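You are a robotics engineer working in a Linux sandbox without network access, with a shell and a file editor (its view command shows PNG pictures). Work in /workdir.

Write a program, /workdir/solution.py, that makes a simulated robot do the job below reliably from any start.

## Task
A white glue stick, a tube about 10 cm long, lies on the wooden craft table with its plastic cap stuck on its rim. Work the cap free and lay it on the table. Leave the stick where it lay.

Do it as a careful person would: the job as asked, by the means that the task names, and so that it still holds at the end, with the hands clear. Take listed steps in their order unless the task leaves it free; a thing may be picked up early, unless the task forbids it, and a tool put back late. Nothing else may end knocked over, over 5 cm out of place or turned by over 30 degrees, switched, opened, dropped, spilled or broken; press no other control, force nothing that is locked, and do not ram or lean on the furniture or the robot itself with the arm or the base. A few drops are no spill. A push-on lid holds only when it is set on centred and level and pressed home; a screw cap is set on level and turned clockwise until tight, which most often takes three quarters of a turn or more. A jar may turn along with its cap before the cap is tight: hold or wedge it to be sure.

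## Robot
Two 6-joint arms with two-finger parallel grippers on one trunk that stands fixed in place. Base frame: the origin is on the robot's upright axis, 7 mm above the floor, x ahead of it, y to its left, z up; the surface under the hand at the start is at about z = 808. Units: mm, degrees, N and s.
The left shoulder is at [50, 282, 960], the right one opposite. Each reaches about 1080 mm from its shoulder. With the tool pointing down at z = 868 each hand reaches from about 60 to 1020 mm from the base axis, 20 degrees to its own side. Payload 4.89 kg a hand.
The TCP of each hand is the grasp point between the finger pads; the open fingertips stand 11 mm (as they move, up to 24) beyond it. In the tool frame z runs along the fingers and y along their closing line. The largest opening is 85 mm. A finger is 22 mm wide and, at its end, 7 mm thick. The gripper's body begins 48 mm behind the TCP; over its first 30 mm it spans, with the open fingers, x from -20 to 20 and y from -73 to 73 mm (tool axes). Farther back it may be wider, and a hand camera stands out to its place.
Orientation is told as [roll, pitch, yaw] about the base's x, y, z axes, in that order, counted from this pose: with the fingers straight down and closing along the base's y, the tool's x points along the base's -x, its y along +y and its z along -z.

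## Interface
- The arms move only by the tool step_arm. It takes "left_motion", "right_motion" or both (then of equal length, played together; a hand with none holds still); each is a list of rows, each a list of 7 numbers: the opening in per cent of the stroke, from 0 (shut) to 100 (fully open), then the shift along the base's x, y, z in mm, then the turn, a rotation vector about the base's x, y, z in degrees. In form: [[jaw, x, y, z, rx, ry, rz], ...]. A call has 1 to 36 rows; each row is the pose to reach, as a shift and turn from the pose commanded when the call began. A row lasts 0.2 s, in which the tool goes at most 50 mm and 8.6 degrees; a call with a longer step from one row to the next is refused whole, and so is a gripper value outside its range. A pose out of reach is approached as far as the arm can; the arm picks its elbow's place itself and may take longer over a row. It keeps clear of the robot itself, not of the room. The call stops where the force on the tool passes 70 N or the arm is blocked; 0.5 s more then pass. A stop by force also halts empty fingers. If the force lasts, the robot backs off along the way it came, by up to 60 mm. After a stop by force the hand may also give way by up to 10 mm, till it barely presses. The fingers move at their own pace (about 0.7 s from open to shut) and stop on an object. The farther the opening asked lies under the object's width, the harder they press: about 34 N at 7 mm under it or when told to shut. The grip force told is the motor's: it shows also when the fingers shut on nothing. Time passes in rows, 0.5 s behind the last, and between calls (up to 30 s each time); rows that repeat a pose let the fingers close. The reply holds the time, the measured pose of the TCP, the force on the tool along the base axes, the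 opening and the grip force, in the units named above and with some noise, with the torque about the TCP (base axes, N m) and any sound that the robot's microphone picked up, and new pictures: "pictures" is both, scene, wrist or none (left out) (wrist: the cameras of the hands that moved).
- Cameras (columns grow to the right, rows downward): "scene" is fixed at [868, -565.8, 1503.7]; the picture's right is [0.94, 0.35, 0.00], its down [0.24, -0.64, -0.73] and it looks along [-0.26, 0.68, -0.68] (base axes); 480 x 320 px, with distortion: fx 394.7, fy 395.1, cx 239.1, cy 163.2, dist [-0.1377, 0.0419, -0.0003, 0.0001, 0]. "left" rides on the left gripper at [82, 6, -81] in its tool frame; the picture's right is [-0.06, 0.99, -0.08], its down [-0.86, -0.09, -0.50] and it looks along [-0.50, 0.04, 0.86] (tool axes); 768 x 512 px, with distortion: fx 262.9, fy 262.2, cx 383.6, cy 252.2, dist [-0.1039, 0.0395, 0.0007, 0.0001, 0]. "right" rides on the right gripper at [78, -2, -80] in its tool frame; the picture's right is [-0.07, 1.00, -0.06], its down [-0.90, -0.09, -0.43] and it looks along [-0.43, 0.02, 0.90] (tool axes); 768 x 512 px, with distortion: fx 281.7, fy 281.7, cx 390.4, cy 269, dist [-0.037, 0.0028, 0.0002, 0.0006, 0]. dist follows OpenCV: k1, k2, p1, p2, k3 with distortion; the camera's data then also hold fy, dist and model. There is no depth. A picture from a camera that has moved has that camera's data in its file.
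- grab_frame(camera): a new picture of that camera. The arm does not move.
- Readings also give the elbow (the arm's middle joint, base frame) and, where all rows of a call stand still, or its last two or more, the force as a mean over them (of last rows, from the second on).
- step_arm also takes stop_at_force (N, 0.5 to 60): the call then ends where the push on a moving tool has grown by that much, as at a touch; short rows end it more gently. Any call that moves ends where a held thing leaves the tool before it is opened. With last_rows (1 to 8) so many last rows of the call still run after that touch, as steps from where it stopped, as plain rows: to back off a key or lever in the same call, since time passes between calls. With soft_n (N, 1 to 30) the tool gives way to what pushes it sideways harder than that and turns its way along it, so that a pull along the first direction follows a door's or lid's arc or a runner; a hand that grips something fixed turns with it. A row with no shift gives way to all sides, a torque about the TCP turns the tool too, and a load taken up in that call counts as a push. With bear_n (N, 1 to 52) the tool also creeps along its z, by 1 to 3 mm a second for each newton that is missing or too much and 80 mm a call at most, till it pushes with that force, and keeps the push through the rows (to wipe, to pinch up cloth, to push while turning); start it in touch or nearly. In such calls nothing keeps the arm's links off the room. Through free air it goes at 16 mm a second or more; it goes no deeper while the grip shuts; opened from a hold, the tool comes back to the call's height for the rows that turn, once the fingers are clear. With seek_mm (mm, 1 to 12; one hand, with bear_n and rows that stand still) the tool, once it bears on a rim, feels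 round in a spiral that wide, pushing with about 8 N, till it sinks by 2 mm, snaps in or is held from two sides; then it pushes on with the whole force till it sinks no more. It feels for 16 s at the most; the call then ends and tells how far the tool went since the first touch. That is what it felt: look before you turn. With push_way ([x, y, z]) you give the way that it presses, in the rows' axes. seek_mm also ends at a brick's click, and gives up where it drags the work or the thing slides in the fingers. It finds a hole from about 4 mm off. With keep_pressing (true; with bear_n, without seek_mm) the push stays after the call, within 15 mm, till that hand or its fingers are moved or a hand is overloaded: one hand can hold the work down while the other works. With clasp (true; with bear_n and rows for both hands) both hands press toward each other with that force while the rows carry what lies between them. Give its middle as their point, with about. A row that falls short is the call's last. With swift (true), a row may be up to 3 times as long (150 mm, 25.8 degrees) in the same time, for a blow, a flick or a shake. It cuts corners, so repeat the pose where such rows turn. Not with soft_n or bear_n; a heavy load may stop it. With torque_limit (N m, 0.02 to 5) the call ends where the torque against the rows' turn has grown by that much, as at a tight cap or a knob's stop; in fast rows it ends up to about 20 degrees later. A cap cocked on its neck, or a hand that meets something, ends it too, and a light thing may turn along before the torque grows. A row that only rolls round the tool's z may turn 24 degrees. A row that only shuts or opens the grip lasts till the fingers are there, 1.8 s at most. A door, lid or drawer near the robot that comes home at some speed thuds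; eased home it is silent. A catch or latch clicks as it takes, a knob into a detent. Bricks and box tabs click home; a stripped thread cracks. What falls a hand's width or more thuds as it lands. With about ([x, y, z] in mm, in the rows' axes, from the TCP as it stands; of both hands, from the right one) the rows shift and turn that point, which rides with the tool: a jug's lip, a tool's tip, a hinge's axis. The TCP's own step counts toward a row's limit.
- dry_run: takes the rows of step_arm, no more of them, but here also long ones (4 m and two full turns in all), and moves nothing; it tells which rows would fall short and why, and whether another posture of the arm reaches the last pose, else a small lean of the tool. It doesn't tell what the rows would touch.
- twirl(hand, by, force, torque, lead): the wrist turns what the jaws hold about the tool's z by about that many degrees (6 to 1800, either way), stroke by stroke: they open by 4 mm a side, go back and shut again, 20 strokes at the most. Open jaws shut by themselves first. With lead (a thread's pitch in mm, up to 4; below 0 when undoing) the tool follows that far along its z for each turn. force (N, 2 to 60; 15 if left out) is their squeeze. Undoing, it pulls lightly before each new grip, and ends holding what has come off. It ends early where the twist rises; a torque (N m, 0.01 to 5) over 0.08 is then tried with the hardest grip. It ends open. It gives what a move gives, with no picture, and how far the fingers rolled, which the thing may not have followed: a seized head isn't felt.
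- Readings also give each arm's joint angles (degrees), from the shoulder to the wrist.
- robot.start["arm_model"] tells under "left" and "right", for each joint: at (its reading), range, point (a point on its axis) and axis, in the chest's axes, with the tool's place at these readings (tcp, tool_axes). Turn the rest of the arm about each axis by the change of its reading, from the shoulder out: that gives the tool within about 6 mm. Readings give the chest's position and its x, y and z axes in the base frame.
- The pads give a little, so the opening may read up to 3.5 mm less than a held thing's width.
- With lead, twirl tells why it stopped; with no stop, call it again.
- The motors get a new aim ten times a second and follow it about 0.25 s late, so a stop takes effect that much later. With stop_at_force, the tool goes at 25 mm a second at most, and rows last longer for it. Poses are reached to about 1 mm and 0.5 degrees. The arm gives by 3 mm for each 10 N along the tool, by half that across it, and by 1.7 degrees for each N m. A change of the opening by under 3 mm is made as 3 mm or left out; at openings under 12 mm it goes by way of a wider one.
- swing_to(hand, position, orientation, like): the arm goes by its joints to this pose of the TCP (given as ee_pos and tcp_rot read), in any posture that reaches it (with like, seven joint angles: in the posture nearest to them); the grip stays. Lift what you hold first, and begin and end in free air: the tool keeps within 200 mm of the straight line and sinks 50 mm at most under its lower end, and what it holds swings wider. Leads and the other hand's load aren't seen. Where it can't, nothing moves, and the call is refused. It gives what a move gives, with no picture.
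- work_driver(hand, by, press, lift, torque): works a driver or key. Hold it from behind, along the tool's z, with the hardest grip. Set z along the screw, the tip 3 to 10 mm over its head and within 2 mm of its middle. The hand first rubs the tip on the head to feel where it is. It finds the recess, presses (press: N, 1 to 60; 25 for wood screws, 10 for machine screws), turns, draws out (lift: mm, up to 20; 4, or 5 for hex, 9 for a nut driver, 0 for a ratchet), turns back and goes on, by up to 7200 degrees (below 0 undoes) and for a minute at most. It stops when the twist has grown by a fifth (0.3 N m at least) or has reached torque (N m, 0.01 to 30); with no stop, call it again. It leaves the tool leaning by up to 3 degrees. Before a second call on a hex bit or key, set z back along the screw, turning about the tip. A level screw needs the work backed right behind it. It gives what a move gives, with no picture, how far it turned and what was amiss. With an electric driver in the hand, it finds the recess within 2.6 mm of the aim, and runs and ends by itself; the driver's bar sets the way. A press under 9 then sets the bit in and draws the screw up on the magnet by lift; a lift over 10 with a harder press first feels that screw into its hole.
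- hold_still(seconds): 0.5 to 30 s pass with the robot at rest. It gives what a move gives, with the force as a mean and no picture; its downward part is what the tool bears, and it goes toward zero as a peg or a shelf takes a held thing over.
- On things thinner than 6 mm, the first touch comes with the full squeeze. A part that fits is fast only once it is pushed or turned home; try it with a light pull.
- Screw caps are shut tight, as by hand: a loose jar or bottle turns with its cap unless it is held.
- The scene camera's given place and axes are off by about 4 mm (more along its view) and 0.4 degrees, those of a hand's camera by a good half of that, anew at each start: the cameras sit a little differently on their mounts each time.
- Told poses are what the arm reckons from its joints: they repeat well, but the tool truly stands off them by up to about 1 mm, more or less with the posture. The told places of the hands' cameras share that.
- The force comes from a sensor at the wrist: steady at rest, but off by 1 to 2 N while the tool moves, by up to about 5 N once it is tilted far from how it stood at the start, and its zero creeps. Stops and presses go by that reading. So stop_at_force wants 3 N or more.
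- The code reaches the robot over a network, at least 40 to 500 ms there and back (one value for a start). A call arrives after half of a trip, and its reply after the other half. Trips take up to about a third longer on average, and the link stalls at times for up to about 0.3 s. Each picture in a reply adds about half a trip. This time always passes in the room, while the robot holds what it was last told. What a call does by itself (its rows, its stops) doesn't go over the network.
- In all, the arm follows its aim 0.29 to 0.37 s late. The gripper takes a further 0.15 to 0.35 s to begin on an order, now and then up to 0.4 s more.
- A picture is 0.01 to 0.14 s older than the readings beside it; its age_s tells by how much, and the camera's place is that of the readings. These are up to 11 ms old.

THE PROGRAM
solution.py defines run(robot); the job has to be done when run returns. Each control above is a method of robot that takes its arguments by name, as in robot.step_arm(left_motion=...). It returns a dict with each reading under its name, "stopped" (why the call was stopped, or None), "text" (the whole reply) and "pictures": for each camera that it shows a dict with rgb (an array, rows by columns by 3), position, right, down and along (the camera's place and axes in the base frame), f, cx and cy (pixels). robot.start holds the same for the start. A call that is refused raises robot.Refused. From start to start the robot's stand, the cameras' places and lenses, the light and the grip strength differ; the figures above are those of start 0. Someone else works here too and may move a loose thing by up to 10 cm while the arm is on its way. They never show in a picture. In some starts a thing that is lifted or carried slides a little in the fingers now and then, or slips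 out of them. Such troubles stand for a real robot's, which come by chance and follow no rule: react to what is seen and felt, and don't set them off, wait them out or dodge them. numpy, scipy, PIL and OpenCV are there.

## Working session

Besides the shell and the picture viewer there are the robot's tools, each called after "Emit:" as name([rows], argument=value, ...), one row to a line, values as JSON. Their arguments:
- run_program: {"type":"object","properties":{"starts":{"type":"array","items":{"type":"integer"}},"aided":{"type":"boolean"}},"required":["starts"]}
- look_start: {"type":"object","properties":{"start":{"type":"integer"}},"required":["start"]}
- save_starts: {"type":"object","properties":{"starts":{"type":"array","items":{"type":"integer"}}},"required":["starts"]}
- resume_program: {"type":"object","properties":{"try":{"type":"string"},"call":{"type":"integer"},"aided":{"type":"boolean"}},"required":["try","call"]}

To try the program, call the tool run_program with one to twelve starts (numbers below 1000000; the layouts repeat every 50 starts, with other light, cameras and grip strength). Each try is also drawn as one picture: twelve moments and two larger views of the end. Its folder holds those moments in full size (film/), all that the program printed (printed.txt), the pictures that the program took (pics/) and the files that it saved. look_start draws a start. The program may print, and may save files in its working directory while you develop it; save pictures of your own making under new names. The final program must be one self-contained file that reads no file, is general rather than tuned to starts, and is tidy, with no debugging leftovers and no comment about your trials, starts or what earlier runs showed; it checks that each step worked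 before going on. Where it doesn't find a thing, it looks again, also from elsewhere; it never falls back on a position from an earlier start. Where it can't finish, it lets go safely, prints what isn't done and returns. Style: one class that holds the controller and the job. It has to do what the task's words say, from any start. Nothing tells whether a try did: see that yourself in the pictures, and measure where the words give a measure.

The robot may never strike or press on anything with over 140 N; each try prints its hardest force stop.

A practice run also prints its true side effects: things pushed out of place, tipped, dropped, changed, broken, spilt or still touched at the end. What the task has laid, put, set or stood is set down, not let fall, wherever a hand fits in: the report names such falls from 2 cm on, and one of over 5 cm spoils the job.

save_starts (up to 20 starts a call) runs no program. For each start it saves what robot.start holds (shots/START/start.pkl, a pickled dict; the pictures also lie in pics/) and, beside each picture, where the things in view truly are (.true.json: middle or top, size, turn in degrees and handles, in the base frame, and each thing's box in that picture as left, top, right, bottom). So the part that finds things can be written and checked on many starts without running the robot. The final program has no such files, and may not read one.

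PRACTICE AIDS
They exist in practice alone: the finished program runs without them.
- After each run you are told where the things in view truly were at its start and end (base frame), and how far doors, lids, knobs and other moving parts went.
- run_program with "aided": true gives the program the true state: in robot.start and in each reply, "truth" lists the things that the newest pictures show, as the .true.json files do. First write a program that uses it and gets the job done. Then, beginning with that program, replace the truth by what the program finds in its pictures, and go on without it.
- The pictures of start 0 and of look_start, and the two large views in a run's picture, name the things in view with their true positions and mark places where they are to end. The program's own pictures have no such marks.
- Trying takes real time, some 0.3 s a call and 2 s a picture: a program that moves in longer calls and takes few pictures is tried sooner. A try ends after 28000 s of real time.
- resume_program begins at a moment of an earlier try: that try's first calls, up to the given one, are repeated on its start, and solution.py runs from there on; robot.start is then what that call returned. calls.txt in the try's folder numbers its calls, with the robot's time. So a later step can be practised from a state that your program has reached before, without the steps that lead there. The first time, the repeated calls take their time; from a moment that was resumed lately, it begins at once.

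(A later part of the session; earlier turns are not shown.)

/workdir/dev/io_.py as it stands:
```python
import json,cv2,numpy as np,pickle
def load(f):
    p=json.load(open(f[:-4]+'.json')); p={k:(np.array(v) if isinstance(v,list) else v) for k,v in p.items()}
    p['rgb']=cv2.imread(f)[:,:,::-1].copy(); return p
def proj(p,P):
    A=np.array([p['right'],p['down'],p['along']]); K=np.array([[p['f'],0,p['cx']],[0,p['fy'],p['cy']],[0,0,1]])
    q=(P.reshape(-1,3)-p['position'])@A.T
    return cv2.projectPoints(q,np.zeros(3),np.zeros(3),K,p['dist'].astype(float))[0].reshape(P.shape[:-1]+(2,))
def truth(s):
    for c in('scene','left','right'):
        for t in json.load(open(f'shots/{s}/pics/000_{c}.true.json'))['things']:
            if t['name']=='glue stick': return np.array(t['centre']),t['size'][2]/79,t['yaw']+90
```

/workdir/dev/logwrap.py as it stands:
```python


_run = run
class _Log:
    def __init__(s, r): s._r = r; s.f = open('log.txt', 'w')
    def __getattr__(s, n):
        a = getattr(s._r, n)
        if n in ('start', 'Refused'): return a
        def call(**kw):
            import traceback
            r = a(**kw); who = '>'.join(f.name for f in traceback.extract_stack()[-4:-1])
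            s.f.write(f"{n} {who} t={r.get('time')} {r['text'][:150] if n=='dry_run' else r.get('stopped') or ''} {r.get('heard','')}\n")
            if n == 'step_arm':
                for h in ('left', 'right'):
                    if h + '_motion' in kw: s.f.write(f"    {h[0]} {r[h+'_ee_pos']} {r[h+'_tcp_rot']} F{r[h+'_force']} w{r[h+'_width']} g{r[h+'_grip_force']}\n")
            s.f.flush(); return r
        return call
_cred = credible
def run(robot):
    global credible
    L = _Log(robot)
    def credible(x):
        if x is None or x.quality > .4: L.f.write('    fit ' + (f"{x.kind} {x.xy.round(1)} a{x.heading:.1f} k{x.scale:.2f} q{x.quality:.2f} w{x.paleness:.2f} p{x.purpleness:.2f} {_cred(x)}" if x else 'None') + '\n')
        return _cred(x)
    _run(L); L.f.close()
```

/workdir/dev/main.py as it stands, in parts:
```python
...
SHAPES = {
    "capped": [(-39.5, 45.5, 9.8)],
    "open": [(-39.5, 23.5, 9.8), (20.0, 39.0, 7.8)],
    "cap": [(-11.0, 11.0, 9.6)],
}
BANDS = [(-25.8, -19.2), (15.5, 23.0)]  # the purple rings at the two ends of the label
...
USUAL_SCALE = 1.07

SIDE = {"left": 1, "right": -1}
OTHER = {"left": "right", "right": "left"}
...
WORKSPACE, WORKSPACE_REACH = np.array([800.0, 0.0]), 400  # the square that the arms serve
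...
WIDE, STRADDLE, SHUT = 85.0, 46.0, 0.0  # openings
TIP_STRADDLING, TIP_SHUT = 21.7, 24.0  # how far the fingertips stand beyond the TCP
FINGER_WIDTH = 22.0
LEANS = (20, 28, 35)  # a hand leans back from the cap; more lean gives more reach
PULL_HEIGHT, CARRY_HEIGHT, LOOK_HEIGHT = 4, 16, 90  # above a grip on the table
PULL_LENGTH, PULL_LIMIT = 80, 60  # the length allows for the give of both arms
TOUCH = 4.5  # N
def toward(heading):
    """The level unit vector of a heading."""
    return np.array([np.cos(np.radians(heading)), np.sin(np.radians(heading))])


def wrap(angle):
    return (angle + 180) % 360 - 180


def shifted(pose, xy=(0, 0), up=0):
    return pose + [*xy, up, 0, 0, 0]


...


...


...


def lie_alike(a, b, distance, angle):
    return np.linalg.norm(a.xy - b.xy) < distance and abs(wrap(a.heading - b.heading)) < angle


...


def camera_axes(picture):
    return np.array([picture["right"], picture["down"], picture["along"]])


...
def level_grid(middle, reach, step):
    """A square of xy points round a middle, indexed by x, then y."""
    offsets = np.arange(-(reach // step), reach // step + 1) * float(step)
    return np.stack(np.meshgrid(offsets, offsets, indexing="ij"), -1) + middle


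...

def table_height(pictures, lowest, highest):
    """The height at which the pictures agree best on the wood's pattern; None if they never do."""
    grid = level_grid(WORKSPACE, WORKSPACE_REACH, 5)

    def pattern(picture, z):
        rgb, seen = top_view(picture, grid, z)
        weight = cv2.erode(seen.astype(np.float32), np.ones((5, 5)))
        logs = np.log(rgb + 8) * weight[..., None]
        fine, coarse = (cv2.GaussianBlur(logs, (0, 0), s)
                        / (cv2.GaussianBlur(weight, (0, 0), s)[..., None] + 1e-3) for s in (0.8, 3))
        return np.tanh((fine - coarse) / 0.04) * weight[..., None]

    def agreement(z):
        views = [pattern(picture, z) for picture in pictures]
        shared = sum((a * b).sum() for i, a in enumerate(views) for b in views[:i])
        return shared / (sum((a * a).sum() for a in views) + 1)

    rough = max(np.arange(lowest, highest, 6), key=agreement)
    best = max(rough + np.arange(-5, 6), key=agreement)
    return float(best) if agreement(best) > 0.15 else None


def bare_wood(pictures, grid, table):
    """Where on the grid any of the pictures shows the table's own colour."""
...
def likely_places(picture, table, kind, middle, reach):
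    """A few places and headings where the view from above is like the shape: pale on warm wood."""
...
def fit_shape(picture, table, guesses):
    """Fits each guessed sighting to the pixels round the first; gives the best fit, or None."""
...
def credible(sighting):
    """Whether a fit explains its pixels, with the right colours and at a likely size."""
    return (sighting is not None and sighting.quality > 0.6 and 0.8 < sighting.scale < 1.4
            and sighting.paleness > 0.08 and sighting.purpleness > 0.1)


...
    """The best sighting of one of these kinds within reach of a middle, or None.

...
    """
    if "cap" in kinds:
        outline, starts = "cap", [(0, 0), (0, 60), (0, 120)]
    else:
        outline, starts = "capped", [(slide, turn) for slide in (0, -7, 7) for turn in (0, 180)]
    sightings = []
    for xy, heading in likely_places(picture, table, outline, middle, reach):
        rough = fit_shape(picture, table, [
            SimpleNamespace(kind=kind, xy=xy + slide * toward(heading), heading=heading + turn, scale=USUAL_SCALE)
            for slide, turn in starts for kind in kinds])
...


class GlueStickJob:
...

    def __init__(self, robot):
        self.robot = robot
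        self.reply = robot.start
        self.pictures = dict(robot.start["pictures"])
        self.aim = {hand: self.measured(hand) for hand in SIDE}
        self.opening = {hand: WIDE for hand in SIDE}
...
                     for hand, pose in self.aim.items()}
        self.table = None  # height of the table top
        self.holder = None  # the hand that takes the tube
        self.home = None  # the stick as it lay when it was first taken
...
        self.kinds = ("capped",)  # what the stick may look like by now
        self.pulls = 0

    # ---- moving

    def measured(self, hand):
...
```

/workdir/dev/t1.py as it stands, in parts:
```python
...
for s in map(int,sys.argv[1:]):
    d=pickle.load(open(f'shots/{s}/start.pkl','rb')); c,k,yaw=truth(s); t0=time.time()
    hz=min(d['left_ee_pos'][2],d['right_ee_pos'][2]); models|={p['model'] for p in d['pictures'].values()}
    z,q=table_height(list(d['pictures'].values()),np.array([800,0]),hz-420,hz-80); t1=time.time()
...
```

View /workdir/runs/010_start6/film.png

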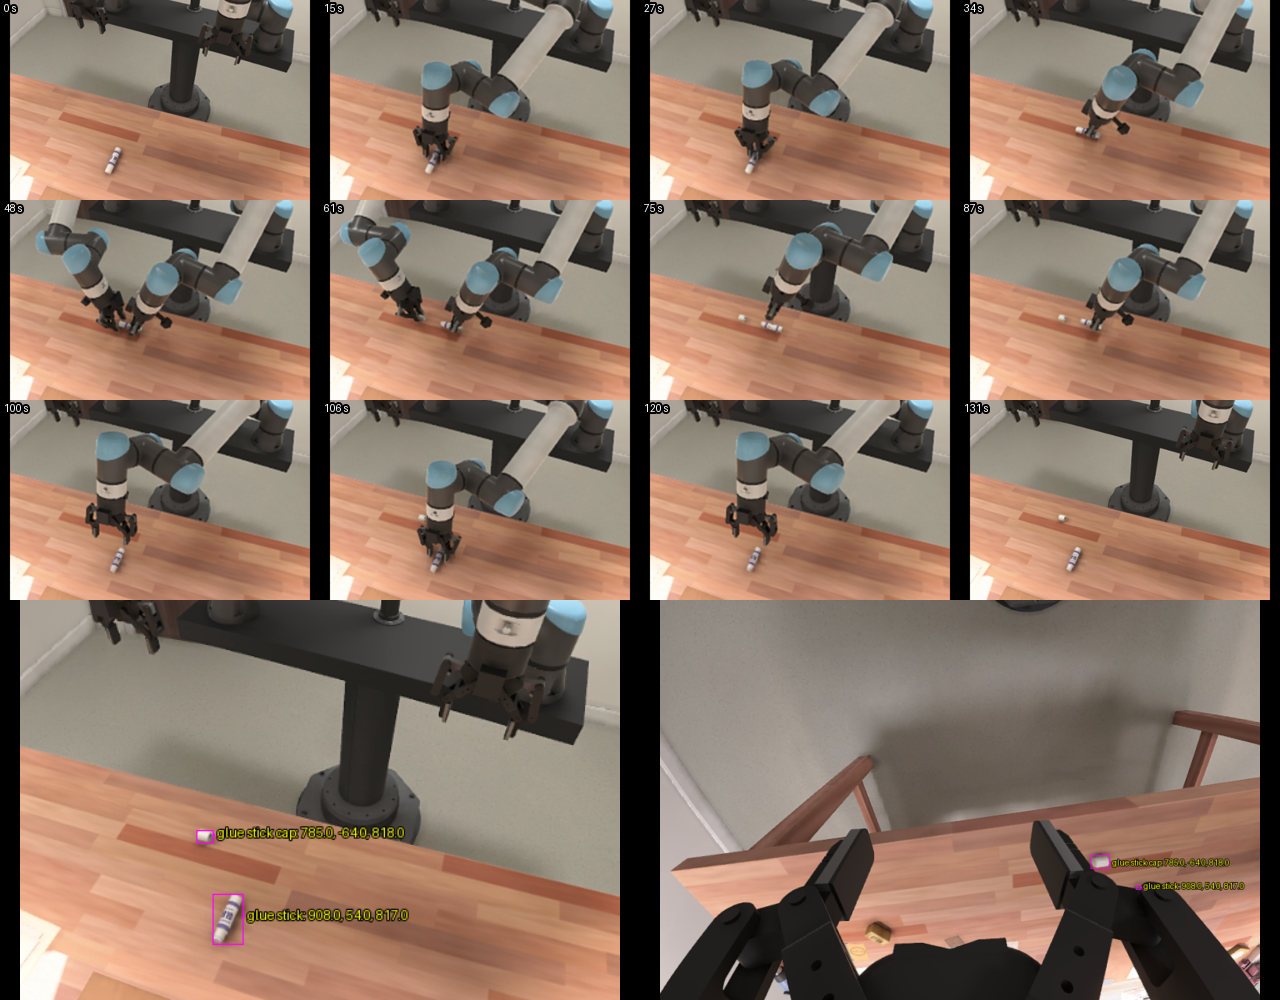

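```bash
cd /workdir; python - <<'E'
s=open('dev/main.py').read()
head=s[:s.index('def find(picture')]
head=head.replace('''def placed(thing, xy, heading):
    """The same thing, thought to lie elsewhere."""
    return SimpleNamespace(kind=thing.kind, scale=thing.scale, xy=np.array(xy, float), heading=heading)
''','''def changed(sighting, **changes):
    return SimpleNamespace(**{**vars(sighting), **changes})


def on_axis(stick, at):
    """Where a place on the stick's axis lies on the table."""
    return stick.xy + at * stick.scale * toward(stick.heading)


def turned(xy, angle):
    return xy[0] * toward(angle) + xy[1] * toward(angle + 90)
''')
tail='''def find(picture, table, kinds, middle, reach, beside=None):
    """The best sighting of one of these kinds within reach of a middle, or None.

    With beside, a stick's sighting, no part of that stick is taken for the thing sought.
    """
    if "cap" in kinds:
        outline, starts = "cap", [(0, 0), (0, 60), (0, 120)]
    else:
        outline, starts = "capped", [(slide, turn) for slide in (0, -7, 7) for turn in (0, 180)]
    sightings = []
    for xy, heading in likely_places(picture, table, outline, middle, reach):
        rough = fit_shape(picture, table, [
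            SimpleNamespace(kind=kind, xy=xy + slide * toward(heading), heading=heading + turn, scale=USUAL_SCALE)
            for slide, turn in starts for kind in kinds])
        sighting = rough and fit_shape(picture, table, [rough])
        if credible(sighting) and not (beside and part_of(beside, sighting.xy)):
            sightings.append(sighting)
    return max(sightings, key=lambda sighting: sighting.quality, default=None)


class GlueStickJob:
    """The controller and the job. A step that can't go on raises RuntimeError."""

    def __init__(self, robot):
        self.robot = robot
        self.reply = robot.start
        self.pictures = dict(robot.start["pictures"])
        self.aim = {hand: self.measured(hand) for hand in SIDE}
        self.opening = {hand: WIDE for hand in SIDE}
        self.rest = {hand: shifted(pose, (0, SIDE[hand] * max(0, REST_ASIDE - SIDE[hand] * pose[1])))
                     for hand, pose in self.aim.items()}
        self.table = None  # height of the table top
        self.holder = None  # the hand that takes the tube
        self.home = None  # the stick as it lay when it was first taken
        self.cap = None  # where the cap should lie after the last pull
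        self.kinds = ("capped",)  # what the stick may look like by now
        self.pulls = 0

    # ---- moving

    def measured(self, hand):
        return np.array([*self.reply[hand + "_ee_pos"], *self.reply[hand + "_tcp_rot"]], float)

    def width(self, hand):
        return self.reply[hand + "_width"]

    def holds(self, hand):
        """Whether the fingers are shut on something as thick as the stick or its cap."""
        return self.opening[hand] == SHUT and 15 < self.width(hand) < 30

    def rows(self, hand, poses):
        """Poses as the robot wants them: counted from the one last commanded."""
        start = self.aim[hand]
        back = Rotation.from_euler("xyz", start[3:], degrees=True).inv()
        return [[100 * self.opening[hand] / WIDE, *(pose[:3] - start[:3]).tolist(),
                 *(Rotation.from_euler("xyz", pose[3:], degrees=True) * back).as_rotvec(degrees=True).tolist()]
                for pose in poses]

    def move(self, goals, opening=None, step=40, **options):
        """Takes hands to their goal poses, by step mm a row at most. Tells whether nothing stopped them."""
        if opening is not None:
            self.opening.update(dict.fromkeys(goals, opening))
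        ways = [goal - self.aim[hand] for hand, goal in goals.items()]
        count = int(np.ceil(max(max(1, np.linalg.norm(way[:3]) / step, np.linalg.norm(way[3:]) / ROW_TURN)
                                for way in ways)))
        paths = {hand: np.linspace(self.aim[hand], goal, count + 1)[1:] for hand, goal in goals.items()}
        for first in range(0, count, CALL_ROWS):
            parts = {hand: path[first:first + CALL_ROWS] for hand, path in paths.items()}
            motions = {hand + "_motion": self.rows(hand, part) for hand, part in parts.items()}
            self.reply = self.robot.step_arm(**motions, **options)
            for hand, part in parts.items():
                reached = self.measured(hand)
                short = np.linalg.norm(reached[:3] - part[-1][:3]) > 4
                self.aim[hand] = reached if self.reply["stopped"] or short else part[-1]
            if self.reply["stopped"]:
                return False
        return True

    def travel(self, goals, opening=None, step=40):
        """A move through free air. If it is stopped, it goes on once more, slowly and feeling its way."""
        if not (self.move(goals, opening, step) or self.move(goals, step=5, stop_at_force=3 * TOUCH)):
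            raise RuntimeError(f"an arm is held up ({self.reply['stopped']})")

    def set_fingers(self, hands, opening):
        self.move({hand: self.aim[hand] for hand in hands}, opening)

    def in_reach(self, hand, poses):
        try:
            return "fall short" not in self.robot.dry_run(**{hand + "_motion": self.rows(hand, poses)})["text"]
        except self.robot.Refused:
            return False

    def touch_height(self, lean, tip=TIP_SHUT):
        """The TCP's height when leaning fingertips, this far beyond it, touch the table."""
        return self.table + np.dot([tip, FINGER_WIDTH / 2], toward(lean))

    def grip_pose(self, stick, at, yaw, lean):
        """The pose whose pads meet the stick's axis at this place, with the fingertips just off the table."""
        z = self.touch_height(lean) + 1
        above_axis = z - self.table - SHAPES[stick.kind][0][2] * stick.scale
        xy = on_axis(stick, at) - above_axis * np.tan(np.radians(lean)) * toward(yaw)
        return np.array([*xy, z, 0, -lean, wrap(yaw)])

    def set_down(self, hand):
        """Lowers what a hand holds till it touches the table, and lets go of it."""
        if self.holds(hand):
            drop = self.aim[hand][2] - self.touch_height(-self.aim[hand][4])
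            self.move({hand: shifted(self.aim[hand], up=-drop)}, step=2, stop_at_force=TOUCH)
            self.set_fingers([hand], STRADDLE)

    def rise(self):
        """Takes the hands that are down at the table straight up."""
        z = self.touch_height(LEANS[0]) + LOOK_HEIGHT
        low = {hand: shifted(pose, up=z - pose[2]) for hand, pose in self.aim.items() if pose[2] < z - 20}
        if low:
            self.travel(low, STRADDLE, step=15)

    def park(self, hands):
        away = {hand: self.rest[hand] for hand in hands if np.linalg.norm(self.aim[hand] - self.rest[hand]) > 10}
        if away:
            self.travel(away, WIDE)

    def withdraw(self):
        """Sets down whatever is still held and takes both hands clear."""
        if self.table is not None:
            for hand in SIDE:
                self.set_down(hand)
            self.rise()
        self.park(SIDE)

    # ---- looking

    def snap(self, camera):
        self.pictures[camera] = self.robot.grab_frame(camera=camera)["pictures"][camera]
        return self.pictures[camera]

    def look_from(self, hand, pose):
        """A picture by this hand from this pose, with the other hand out of the way."""
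        self.park([OTHER[hand]])
        self.travel({hand: pose}, WIDE)
        return self.snap(hand)

    def survey(self):
        """Yields new pictures of the table: from the fixed camera, and from each hand at several places."""
        self.park(SIDE)
        for x, y in ((700, 60), (560, 200), (740, 340)):
            yield self.snap("scene")
            for hand, side in SIDE.items():
                yield self.look_from(hand, np.array([x, side * y, self.rest[hand][2], 0, -10, 0]))

    def search(self, kinds, beside=None):
        """Looks all over the table."""
        for picture in self.survey():
            sighting = find(picture, self.table, kinds, WORKSPACE, WORKSPACE_REACH, beside)
            if sighting and sighting.quality > 0.8:
                return sighting
        raise RuntimeError(f"the {'cap' if 'cap' in kinds else 'glue stick'} is not to be seen on the table")

    def see_table(self):
        """Finds the table's rough height, from all cameras together."""
        hands = min(pose[2] for pose in self.rest.values())
        views = self.survey()
        while True:
            self.table = table_height(list(self.pictures.values()), hands - 450, hands - 80)
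            if self.table is not None:
                return
            if next(views, None) is None:
                raise RuntimeError("the table top is not to be seen")

    def plan_grip(self, stick):
        """Picks the holder and its grip on the tube: in reach here and, if the stick is to go back, there too."""
        nearer = "left" if stick.xy[1] > 0 else "right"
        first = self.holder if self.holder and (self.home or abs(stick.xy[1]) < 50) else nearer
        places = [stick, self.home] if self.goes_back(stick) else [stick]
        for hand in (first, OTHER[first]):
            for flip in sorted((0, 180), key=lambda flip: abs(wrap(stick.heading + flip - EASY_YAW[hand]))):
                for lean in LEANS:
                    grips = [self.grip_pose(place, TUBE_GRIP, place.heading + flip, lean) for place in places]
                    spare = (0 if lean == LEANS[-1] else 25, 0)
                    if self.in_reach(hand, [shifted(grip, spare, up) for grip in grips for up in (LOOK_HEIGHT, 0)]):
                        self.holder = hand
                        return grips[0]
        raise RuntimeError("the glue stick lies out of reach")

    def inspect(self, stick):
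        """Brings the holder over the stick, following it if it lies elsewhere. Gives its sighting and the grip."""
        for _ in range(6):
            grip = self.plan_grip(stick)
            picture = self.look_from(self.holder, shifted(grip, up=LOOK_HEIGHT))
            seen = find(picture, self.table, self.kinds, stick.xy, 140)
            if seen and seen.kind == stick.kind and lie_alike(seen, stick, 25, 12):
                return seen, self.grip_pose(seen, TUBE_GRIP, grip[5] + seen.heading - stick.heading, -grip[4])
            print("The stick is not as expected; looking again.")
            stick = seen or self.search(self.kinds)
        raise RuntimeError("there is no clear look at the glue stick")

    def still_there(self, stick):
        """Whether the holder, down round the stick, sees it where it should be."""
        seen = fit_shape(self.snap(self.holder), self.table, [stick])
        return seen is not None and seen.quality > 0.5 and seen.paleness > 0.05 and lie_alike(seen, stick, 12, 10)

    def work_place(self, stick):
        """Where to lay the stick crosswise: near its place, in both arms' reach, with bare wood for hands and cap."""
        heading = CROSSWISE[self.holder]
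        nearest = np.clip((self.home or stick).xy, *BOTH_ARMS_REACH)
        grid = level_grid(nearest, 260, 4)
        free = bare_wood([self.pictures[self.holder], self.snap("scene")], grid, self.table)
        free |= np.linalg.norm(grid - stick.xy, axis=-1) < 60

        def cost(xy):
            along, across = (grid - xy) @ toward(heading), (grid - xy) @ toward(heading + 90)
            needed = (along > -70) & (along < PULL_LENGTH + 70) & (np.abs(across) < 45)
            return 4000 * (1 - free[needed].mean()) + np.linalg.norm(xy - nearest)

        places = [nearest + (dx, 0) + ahead * toward(heading) for dx in (-80, -40, 0, 40) for ahead in (0, 40, 80)]
        return changed(stick, xy=min(places, key=cost), heading=heading)

    # ---- the job

    def feel_table(self, stick):
        """Touches the table on both sides of the stick for its true height. Gives a new sighting and grip."""
        for _ in range(4):
            stick, grip = self.inspect(stick)
            hand, rough = self.holder, self.table
            self.travel({hand: shifted(grip, up=50)}, STRADDLE, step=15)
            touched = not self.move({hand: shifted(grip, up=-25)}, step=2.1, stop_at_force=TOUCH + 1)
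            self.table += self.aim[hand][2] - self.touch_height(-grip[4], TIP_STRADDLING)
            self.rise()
            if touched:
                before, (stick, grip) = stick, self.inspect(stick)
                aside = (stick.xy - before.xy) @ toward(stick.heading + 90)
                if abs(aside) < 8 and lie_alike(stick, before, 40, 10):
                    return stick, grip
                self.table = rough  # the stick has moved, so a finger may have met it and not the table
        raise RuntimeError("the table top is not to be felt where it is seen")

    def take(self, stick, grips):
        """Goes down round the stick and shuts the fingers. Unless each hand then holds it, they open again."""
        self.travel({hand: shifted(grip, up=30) for hand, grip in grips.items()}, STRADDLE, step=20)
        if not (self.move(grips, step=4, stop_at_force=2 * TOUCH) and self.still_there(stick)):
            print("The fingers did not get round the stick.")
            return False
        self.home = self.home or stick
        for hand in grips:
            self.set_fingers([hand], SHUT)
            if not self.holds(hand) or abs(self.width(hand) - self.width(self.holder)) > 2.5:
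                print(f"The {hand} hand got no hold.")
                self.set_fingers(grips, STRADDLE)
                return False
        return True

    def carry(self, stick, grip, goal):
        """Carries the stick low over the table and lays it down at the goal. Gives where it should now lie."""
        hand = self.holder
        if self.take(stick, {hand: grip}):
            there = self.grip_pose(goal, TUBE_GRIP, grip[5] + goal.heading - stick.heading, -grip[4])
            for pose, step in ((grip, 5), (there, 20)):
                if not (self.move({hand: shifted(pose, up=CARRY_HEIGHT)}, step=step) and self.holds(hand)):
                    print("The carry was stopped." if self.holds(hand) else "The stick slipped out of the fingers.")
                    break
            turn = self.aim[hand][5] - grip[5]
            stick = changed(stick, xy=self.aim[hand][:2] + turned(stick.xy - grip[:2], turn),
                            heading=stick.heading + turn)
            self.set_down(hand)
        self.rise()
        return stick

    def cap_grip(self, stick):
        return self.grip_pose(stick, CAP_GRIPS[self.pulls], stick.heading + 180, LEANS[0])

    def goes_back(self, stick):
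        """Whether the pulling is over: the cap is off, or all grips on it have been tried."""
        return stick.kind == "open" or self.pulls == len(CAP_GRIPS)

    def ready_to_pull(self, stick, grip):
        """Whether the cap heads from the holder to the other arm, which reaches it all along the pull."""
        if max(abs(wrap(heading - CROSSWISE[self.holder])) for heading in (stick.heading, grip[5])) > 15:
            return False
        cap_grip = self.cap_grip(stick)
        end = shifted(cap_grip, PULL_LENGTH * toward(stick.heading))
        return self.in_reach(OTHER[self.holder], [shifted(cap_grip, up=LOOK_HEIGHT), end])

    def pull_cap(self, stick, grip):
        """Holds the tube, pulls the cap off along its axis and lays both down. Gives the stick as it should be now."""
        holder, puller = self.holder, OTHER[self.holder]
        self.travel({puller: shifted(self.cap_grip(stick), 10 * toward(stick.heading), LOOK_HEIGHT)}, WIDE)
        facing = find(self.snap(puller), self.table, ("capped",), stick.xy, 40)
        if facing and lie_alike(facing, stick, 16, 6):
            stick = changed(stick, xy=(stick.xy + facing.xy) / 2)
        grips = {holder: self.grip_pose(stick, TUBE_GRIP, stick.heading, -grip[4]), puller: self.cap_grip(stick)}
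        if self.take(stick, grips):
            self.pulls += 1
            self.kinds = ("capped", "open")
            axis = toward(stick.heading)
            lifted = {hand: shifted(pose, up=PULL_HEIGHT) for hand, pose in grips.items()}
            through = self.move(lifted) and self.move({puller: shifted(lifted[puller], PULL_LENGTH * axis)},
                                                      step=2.3, stop_at_force=PULL_LIMIT)
            self.cap = changed(stick, kind="cap",
                               xy=on_axis(stick, CAP_MIDDLE) + self.aim[puller][:2] - lifted[puller][:2])
            tension = -np.dot(self.reply[puller + "_force"][:2], axis)
            if tension > 10:
                print(f"The cap held against {tension:.0f} N.")
                self.move({puller: lifted[puller]}, step=5)
            elif through and self.holds(holder) and self.holds(puller):
                self.kinds = ("open",)
                stick = changed(stick, kind="open")
            else:
                print("A hand lost its hold in the pull.")
            for hand in (puller, holder):
                self.set_down(hand)
        self.rise()
        return stick

    def confirm(self, stick):
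        """Finds the cap on the table by itself. With the hands clear, tells whether the stick has stayed put."""
        hand = OTHER[self.holder]
        above = shifted(self.grip_pose(self.cap, 0, EASY_YAW[hand], LEANS[0]), up=LOOK_HEIGHT + 30)
        self.cap = (find(self.look_from(hand, above), self.table, ("cap",), self.cap.xy, 120, stick)
                    or self.search(("cap",), stick))
        self.park(SIDE)
        seen = find(self.snap("scene"), self.table, ("open",), stick.xy, 140)
        if seen and lie_alike(seen, stick, 20, 10):
            return True
        seen, _ = self.inspect(stick)
        return seen.kind == "open" and self.is_home(seen)

    def is_home(self, stick):
        return lie_alike(stick, self.home, 12, 10)

    def work(self):
        self.see_table()
        stick = (find(self.pictures["scene"], self.table, self.kinds, WORKSPACE, WORKSPACE_REACH)
                 or self.search(self.kinds))
        stick, grip = self.feel_table(stick)
        for _ in range(20):
            if not self.goes_back(stick):
                if self.ready_to_pull(stick, grip):
                    stick = self.pull_cap(stick, grip)
                else:
                    stick = self.carry(stick, grip, self.work_place(stick))
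            elif not self.is_home(stick):
                stick = self.carry(stick, grip, self.home)
            elif stick.kind == "capped":
                raise RuntimeError("the cap would not come off; the stick is back in its place")
            elif self.confirm(stick):
                print("Done: the cap lies on the table and the stick is where it lay.")
                return
            stick, grip = self.inspect(stick)
        raise RuntimeError("the cap is still on" if stick.kind == "capped" else "the stick is not back in its place")

    def run(self):
        for stage in (self.work, self.withdraw):
            try:
                stage()
            except (RuntimeError, self.robot.Refused) as trouble:
                print(f"Not done: {trouble}.")


def run(robot):
    GlueStickJob(robot).run()
'''
head=head.replace('''TUBE_GRIP, CAP_GRIP, CAP_MIDDLE = -7.0, 40.5, 34.5  # places on that axis
''','''TUBE_GRIP, CAP_MIDDLE = -7.0, 34.5  # places on that axis
CAP_GRIPS = (40.5, 43.5, 38.0, 40.5, 45.0)  # where the pads' middle goes, one pull after another
''').replace('''WORKSPACE, WORKSPACE_REACH = np.array([800.0, 0.0]), 400  # the square that the arms serve
''','''EASY_YAW = {"left": -45, "right": 45}  # away from the hand's own shoulder
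CROSSWISE = {"left": -90, "right": 90}  # toward the other arm
WORKSPACE, WORKSPACE_REACH = np.array([800.0, 0.0]), 400  # the square that the arms serve
BOTH_ARMS_REACH = (500, -80), (800, 80)  # corners of the patch for two-handed work
REST_ASIDE = 320  # an idle hand waits at least this far to its side
CALL_ROWS, ROW_TURN = 36, 6.5
''').replace('''def camera_axes(picture):''','''def part_of(stick, xy):
    """Whether a point of the table lies within the stick's outline."""
    start, end, radius = SHAPES["capped"][0]
    at = np.clip((xy - stick.xy) @ toward(stick.heading) / stick.scale, start + radius, end - radius)
    return np.linalg.norm(xy - on_axis(stick, at)) < 1.5 * radius * stick.scale


def camera_axes(picture):''')
open('dev/main.py','w').write(head+tail)
E
cat dev/main.py dev/logwrap.py > solution.py; python -m pyflakes dev/main.py 2>&1 | head; python -c "import solution"
cat > dev/t3.py <<'E'
import sys,time,os; sys.path.insert(0,'dev')
from io_ import *; import main; from main import *
src=open('dev/main.py').read(); a=src.index('def table_height'); b=src.index('    rough = max(np.arange(lowest')
exec(src[a:b].replace('table_height','curve')+'    Z=np.arange(lowest,highest,6); return Z,np.array([agreement(z) for z in Z])\n')
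R=[]
for s in map(int,sys.argv[1:]):
    d=pickle.load(open(f'shots/{s}/start.pkl','rb')); c,k,yaw=truth(s); hz=min(d['left_ee_pos'][2],d['right_ee_pos'][2]); zt=c[2]-9.8*k
    Z,A=curve(list(d['pictures'].values()),hz-450,hz-80); z=Z[A.argmax()]
    f=find(d['pictures']['scene'],z,('capped',),WORKSPACE,400)
    if not f: print(s,'NOT FOUND'); continue
    R.append([z-zt,A.max(),A[abs(Z-zt)>45].max(),np.linalg.norm(f.xy-c[:2]),wrap(f.heading-yaw),f.quality,f.paleness,f.purpleness,hz-zt,c[0],c[1],yaw])
np.set_printoptions(suppress=True,linewidth=150); print('dz peak second err dyaw q pale purple h x y yaw');print(np.min(R,0).round(2));print(np.max(R,0).round(2))
E
export OMP_NUM_THREADS=1 OPENBLAS_NUM_THREADS=1; python dev/t3.py $(seq 0 24) > dev/o1.txt & python dev/t3.py $(seq 25 49) > dev/o2.txt; wait; cat dev/o1.txt dev/o2.txt
```

```text
python3.13: No module named pyflakes
dz peak second err dyaw q pale purple h x y yaw
[ -11.8     0.28    0.03    1.26   -1.16    0.91    0.16    0.23  201.3   753.   -128.     -7.  ]
[  9.49   0.48   0.22  15.09   1.     0.97   0.55   0.44 296.7  911.   139.     7.  ]
dz peak second err dyaw q pale purple h x y yaw
[ -7.9    0.28   0.04   2.25  -1.     0.92   0.2    0.25 206.69 795.   -92.    -5.  ]
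[ 13.32   0.52   0.16  13.57   0.72   0.97   0.4    0.45 301.52 887.    75.     6.  ]
```

Emit:
run_program(starts=[110,111,113,114,115,116,117,118,119,120])

```text
start 110: the program ran to its end; ended at 107 s after 59 calls; force stops 0; side effects: none; picture: runs/011_start110/film.png
truly, at the start (base frame, mm): glue stick middle [792.0, -23.0, 912.0], turned -93.0 degrees; glue stick cap middle [831.0, -24.0, 912.0], turned -93.0 degrees
truly, at the end (base frame, mm): glue stick middle [793.0, -25.0, 913.0], turned -93.0 degrees; glue stick cap middle [792.0, 93.0, 913.0], turned 1.0 degrees; hello stamp middle [749.0, -646.0, 915.0], turned -45.0 degrees; black fine-liner pen middle [893.0, 449.0, 907.0], turned -97.0 degrees; foam-taped card layer middle [970.0, -425.0, 903.0], turned -96.0 degrees
Done: the cap lies on the table and the stick is where it lay.

start 111: the program ran to its end; ended at 102 s after 59 calls; force stops 0; side effects: none; picture: runs/011_start111/film.png
truly, at the start (base frame, mm): glue stick middle [895.0, -115.0, 832.0], turned -95.0 degrees
truly, at the end (base frame, mm): glue stick middle [894.0, -115.0, 832.0], turned -95.0 degrees
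Done: the cap lies on the table and the stick is where it lay.

start 113: the program ran to its end; ended at 108 s after 57 calls; force stops 0; side effects: none; picture: runs/011_start113/film.png
truly, at the start (base frame, mm): glue stick middle [874.0, -127.0, 849.0], turned -94.0 degrees
truly, at the end (base frame, mm): glue stick middle [875.0, -125.0, 849.0], turned -94.0 degrees
The stick slipped out of the fingers.
Done: the cap lies on the table and the stick is where it lay.

start 114: the program ran to its end; ended at 103 s after 59 calls; force stops 0; side effects: none; picture: runs/011_start114/film.png
truly, at the start (base frame, mm): glue stick middle [820.0, -40.0, 832.0], turned -90.0 degrees; glue stick cap middle [855.0, -40.0, 832.0], turned -90.0 degrees
truly, at the end (base frame, mm): glue stick middle [820.0, -41.0, 832.0], turned -91.0 degrees
Done: the cap lies on the table and the stick is where it lay.

start 115: the program ran to its end; ended at 119 s after 59 calls; force stops 0; side effects: none; picture: runs/011_start115/film.png
truly, at the start (base frame, mm): glue stick middle [817.0, -89.0, 822.0], turned -94.0 degrees; hello stamp middle [807.0, -615.0, 824.0], turned -141.0 degrees; thanks stamp middle [875.0, -656.0, 824.0], turned -102.0 degrees; foam-taped card layer middle [971.0, -455.0, 814.0], turned -97.0 degrees; clear piercing ruler middle [971.0, -464.0, 816.0], turned -168.0 degrees; brown powdered gift tag middle [854.0, -718.0, 813.0], turned -71.0 degrees; grey powdered gift tag middle [836.0, -749.0, 813.0], turned -96.0 degrees; black ink pad lid middle [960.0, -655.0, 826.0], turned -102.0 degrees
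truly, at the end (base frame, mm): glue stick middle [816.0, -91.0, 822.0], turned -94.0 degrees; hello stamp middle [807.0, -615.0, 824.0], turned -141.0 degrees; thanks stamp middle [875.0, -656.0, 824.0], turned -102.0 degrees; foam-taped card layer middle [971.0, -455.0, 814.0], turned -97.0 degrees; clear piercing ruler middle [971.0, -464.0, 816.0], turned -168.0 degrees; brown powdered gift tag middle [854.0, -718.0, 813.0], turned -71.0 degrees; grey powdered gift tag middle [836.0, -749.0, 813.0], turned -96.0 degrees; black ink pad lid middle [960.0, -655.0, 826.0], turned -102.0 degrees
Done: the cap lies on the table and the stick is where it lay.

start 116: the program ran to its end; ended at 126 s after 73 calls; force stops 0; side effects: none; picture: runs/011_start116/film.png
truly, at the start (base frame, mm): glue stick middle [876.0, 31.0, 859.0], turned -90.0 degrees
truly, at the end (base frame, mm): glue stick middle [878.0, 31.0, 859.0], turned -90.0 degrees; glue stick cap middle [800.0, -85.0, 859.0], turned -180.0 degrees; hello stamp middle [876.0, -504.0, 861.0], turned -57.0 degrees
The stick slipped out of the fingers.
The stick is not as expected; looking again.
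Done: the cap lies on the table and the stick is where it lay.

start 117: the program ran to its end; ended at 129 s after 59 calls; force stops 0; side effects: none; picture: runs/011_start117/film.png
truly, at the start (base frame, mm): glue stick middle [892.0, 54.0, 835.0], turned -86.0 degrees; oblong card blank middle [902.0, 553.0, 826.0], turned -68.0 degrees; glue stick cap middle [927.0, 57.0, 835.0], turned -86.0 degrees
truly, at the end (base frame, mm): glue stick middle [893.0, 53.0, 835.0], turned -86.0 degrees; oblong card blank middle [902.0, 553.0, 826.0], turned -68.0 degrees
Done: the cap lies on the table and the stick is where it lay.

start 118: the program ran to its end; ended at 103 s after 59 calls; force stops 0; side effects: none; picture: runs/011_start118/film.png
truly, at the start (base frame, mm): glue stick middle [844.0, 37.0, 948.0], turned -92.0 degrees
truly, at the end (base frame, mm): glue stick middle [843.0, 34.0, 948.0], turned -92.0 degrees
Done: the cap lies on the table and the stick is where it lay.

start 119: the program ran to its end; ended at 111 s after 59 calls; force stops 0; side effects: none; picture: runs/011_start119/film.png
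truly, at the start (base frame, mm): glue stick middle [894.0, 7.0, 868.0], turned -91.0 degrees
truly, at the end (base frame, mm): glue stick middle [893.0, 6.0, 868.0], turned -91.0 degrees
Done: the cap lies on the table and the stick is where it lay.

start 120: the program ran to its end; ended at 103 s after 59 calls; force stops 0; side effects: none; picture: runs/011_start120/film.png
truly, at the start (base frame, mm): glue stick middle [845.0, 12.0, 862.0], turned -91.0 degrees
truly, at the end (base frame, mm): glue stick middle [844.0, 11.0, 862.0], turned -91.0 degrees; glue stick cap middle [801.0, -108.0, 862.0], turned 180.0 degrees
Done: the cap lies on the table and the stick is where it lay.
```

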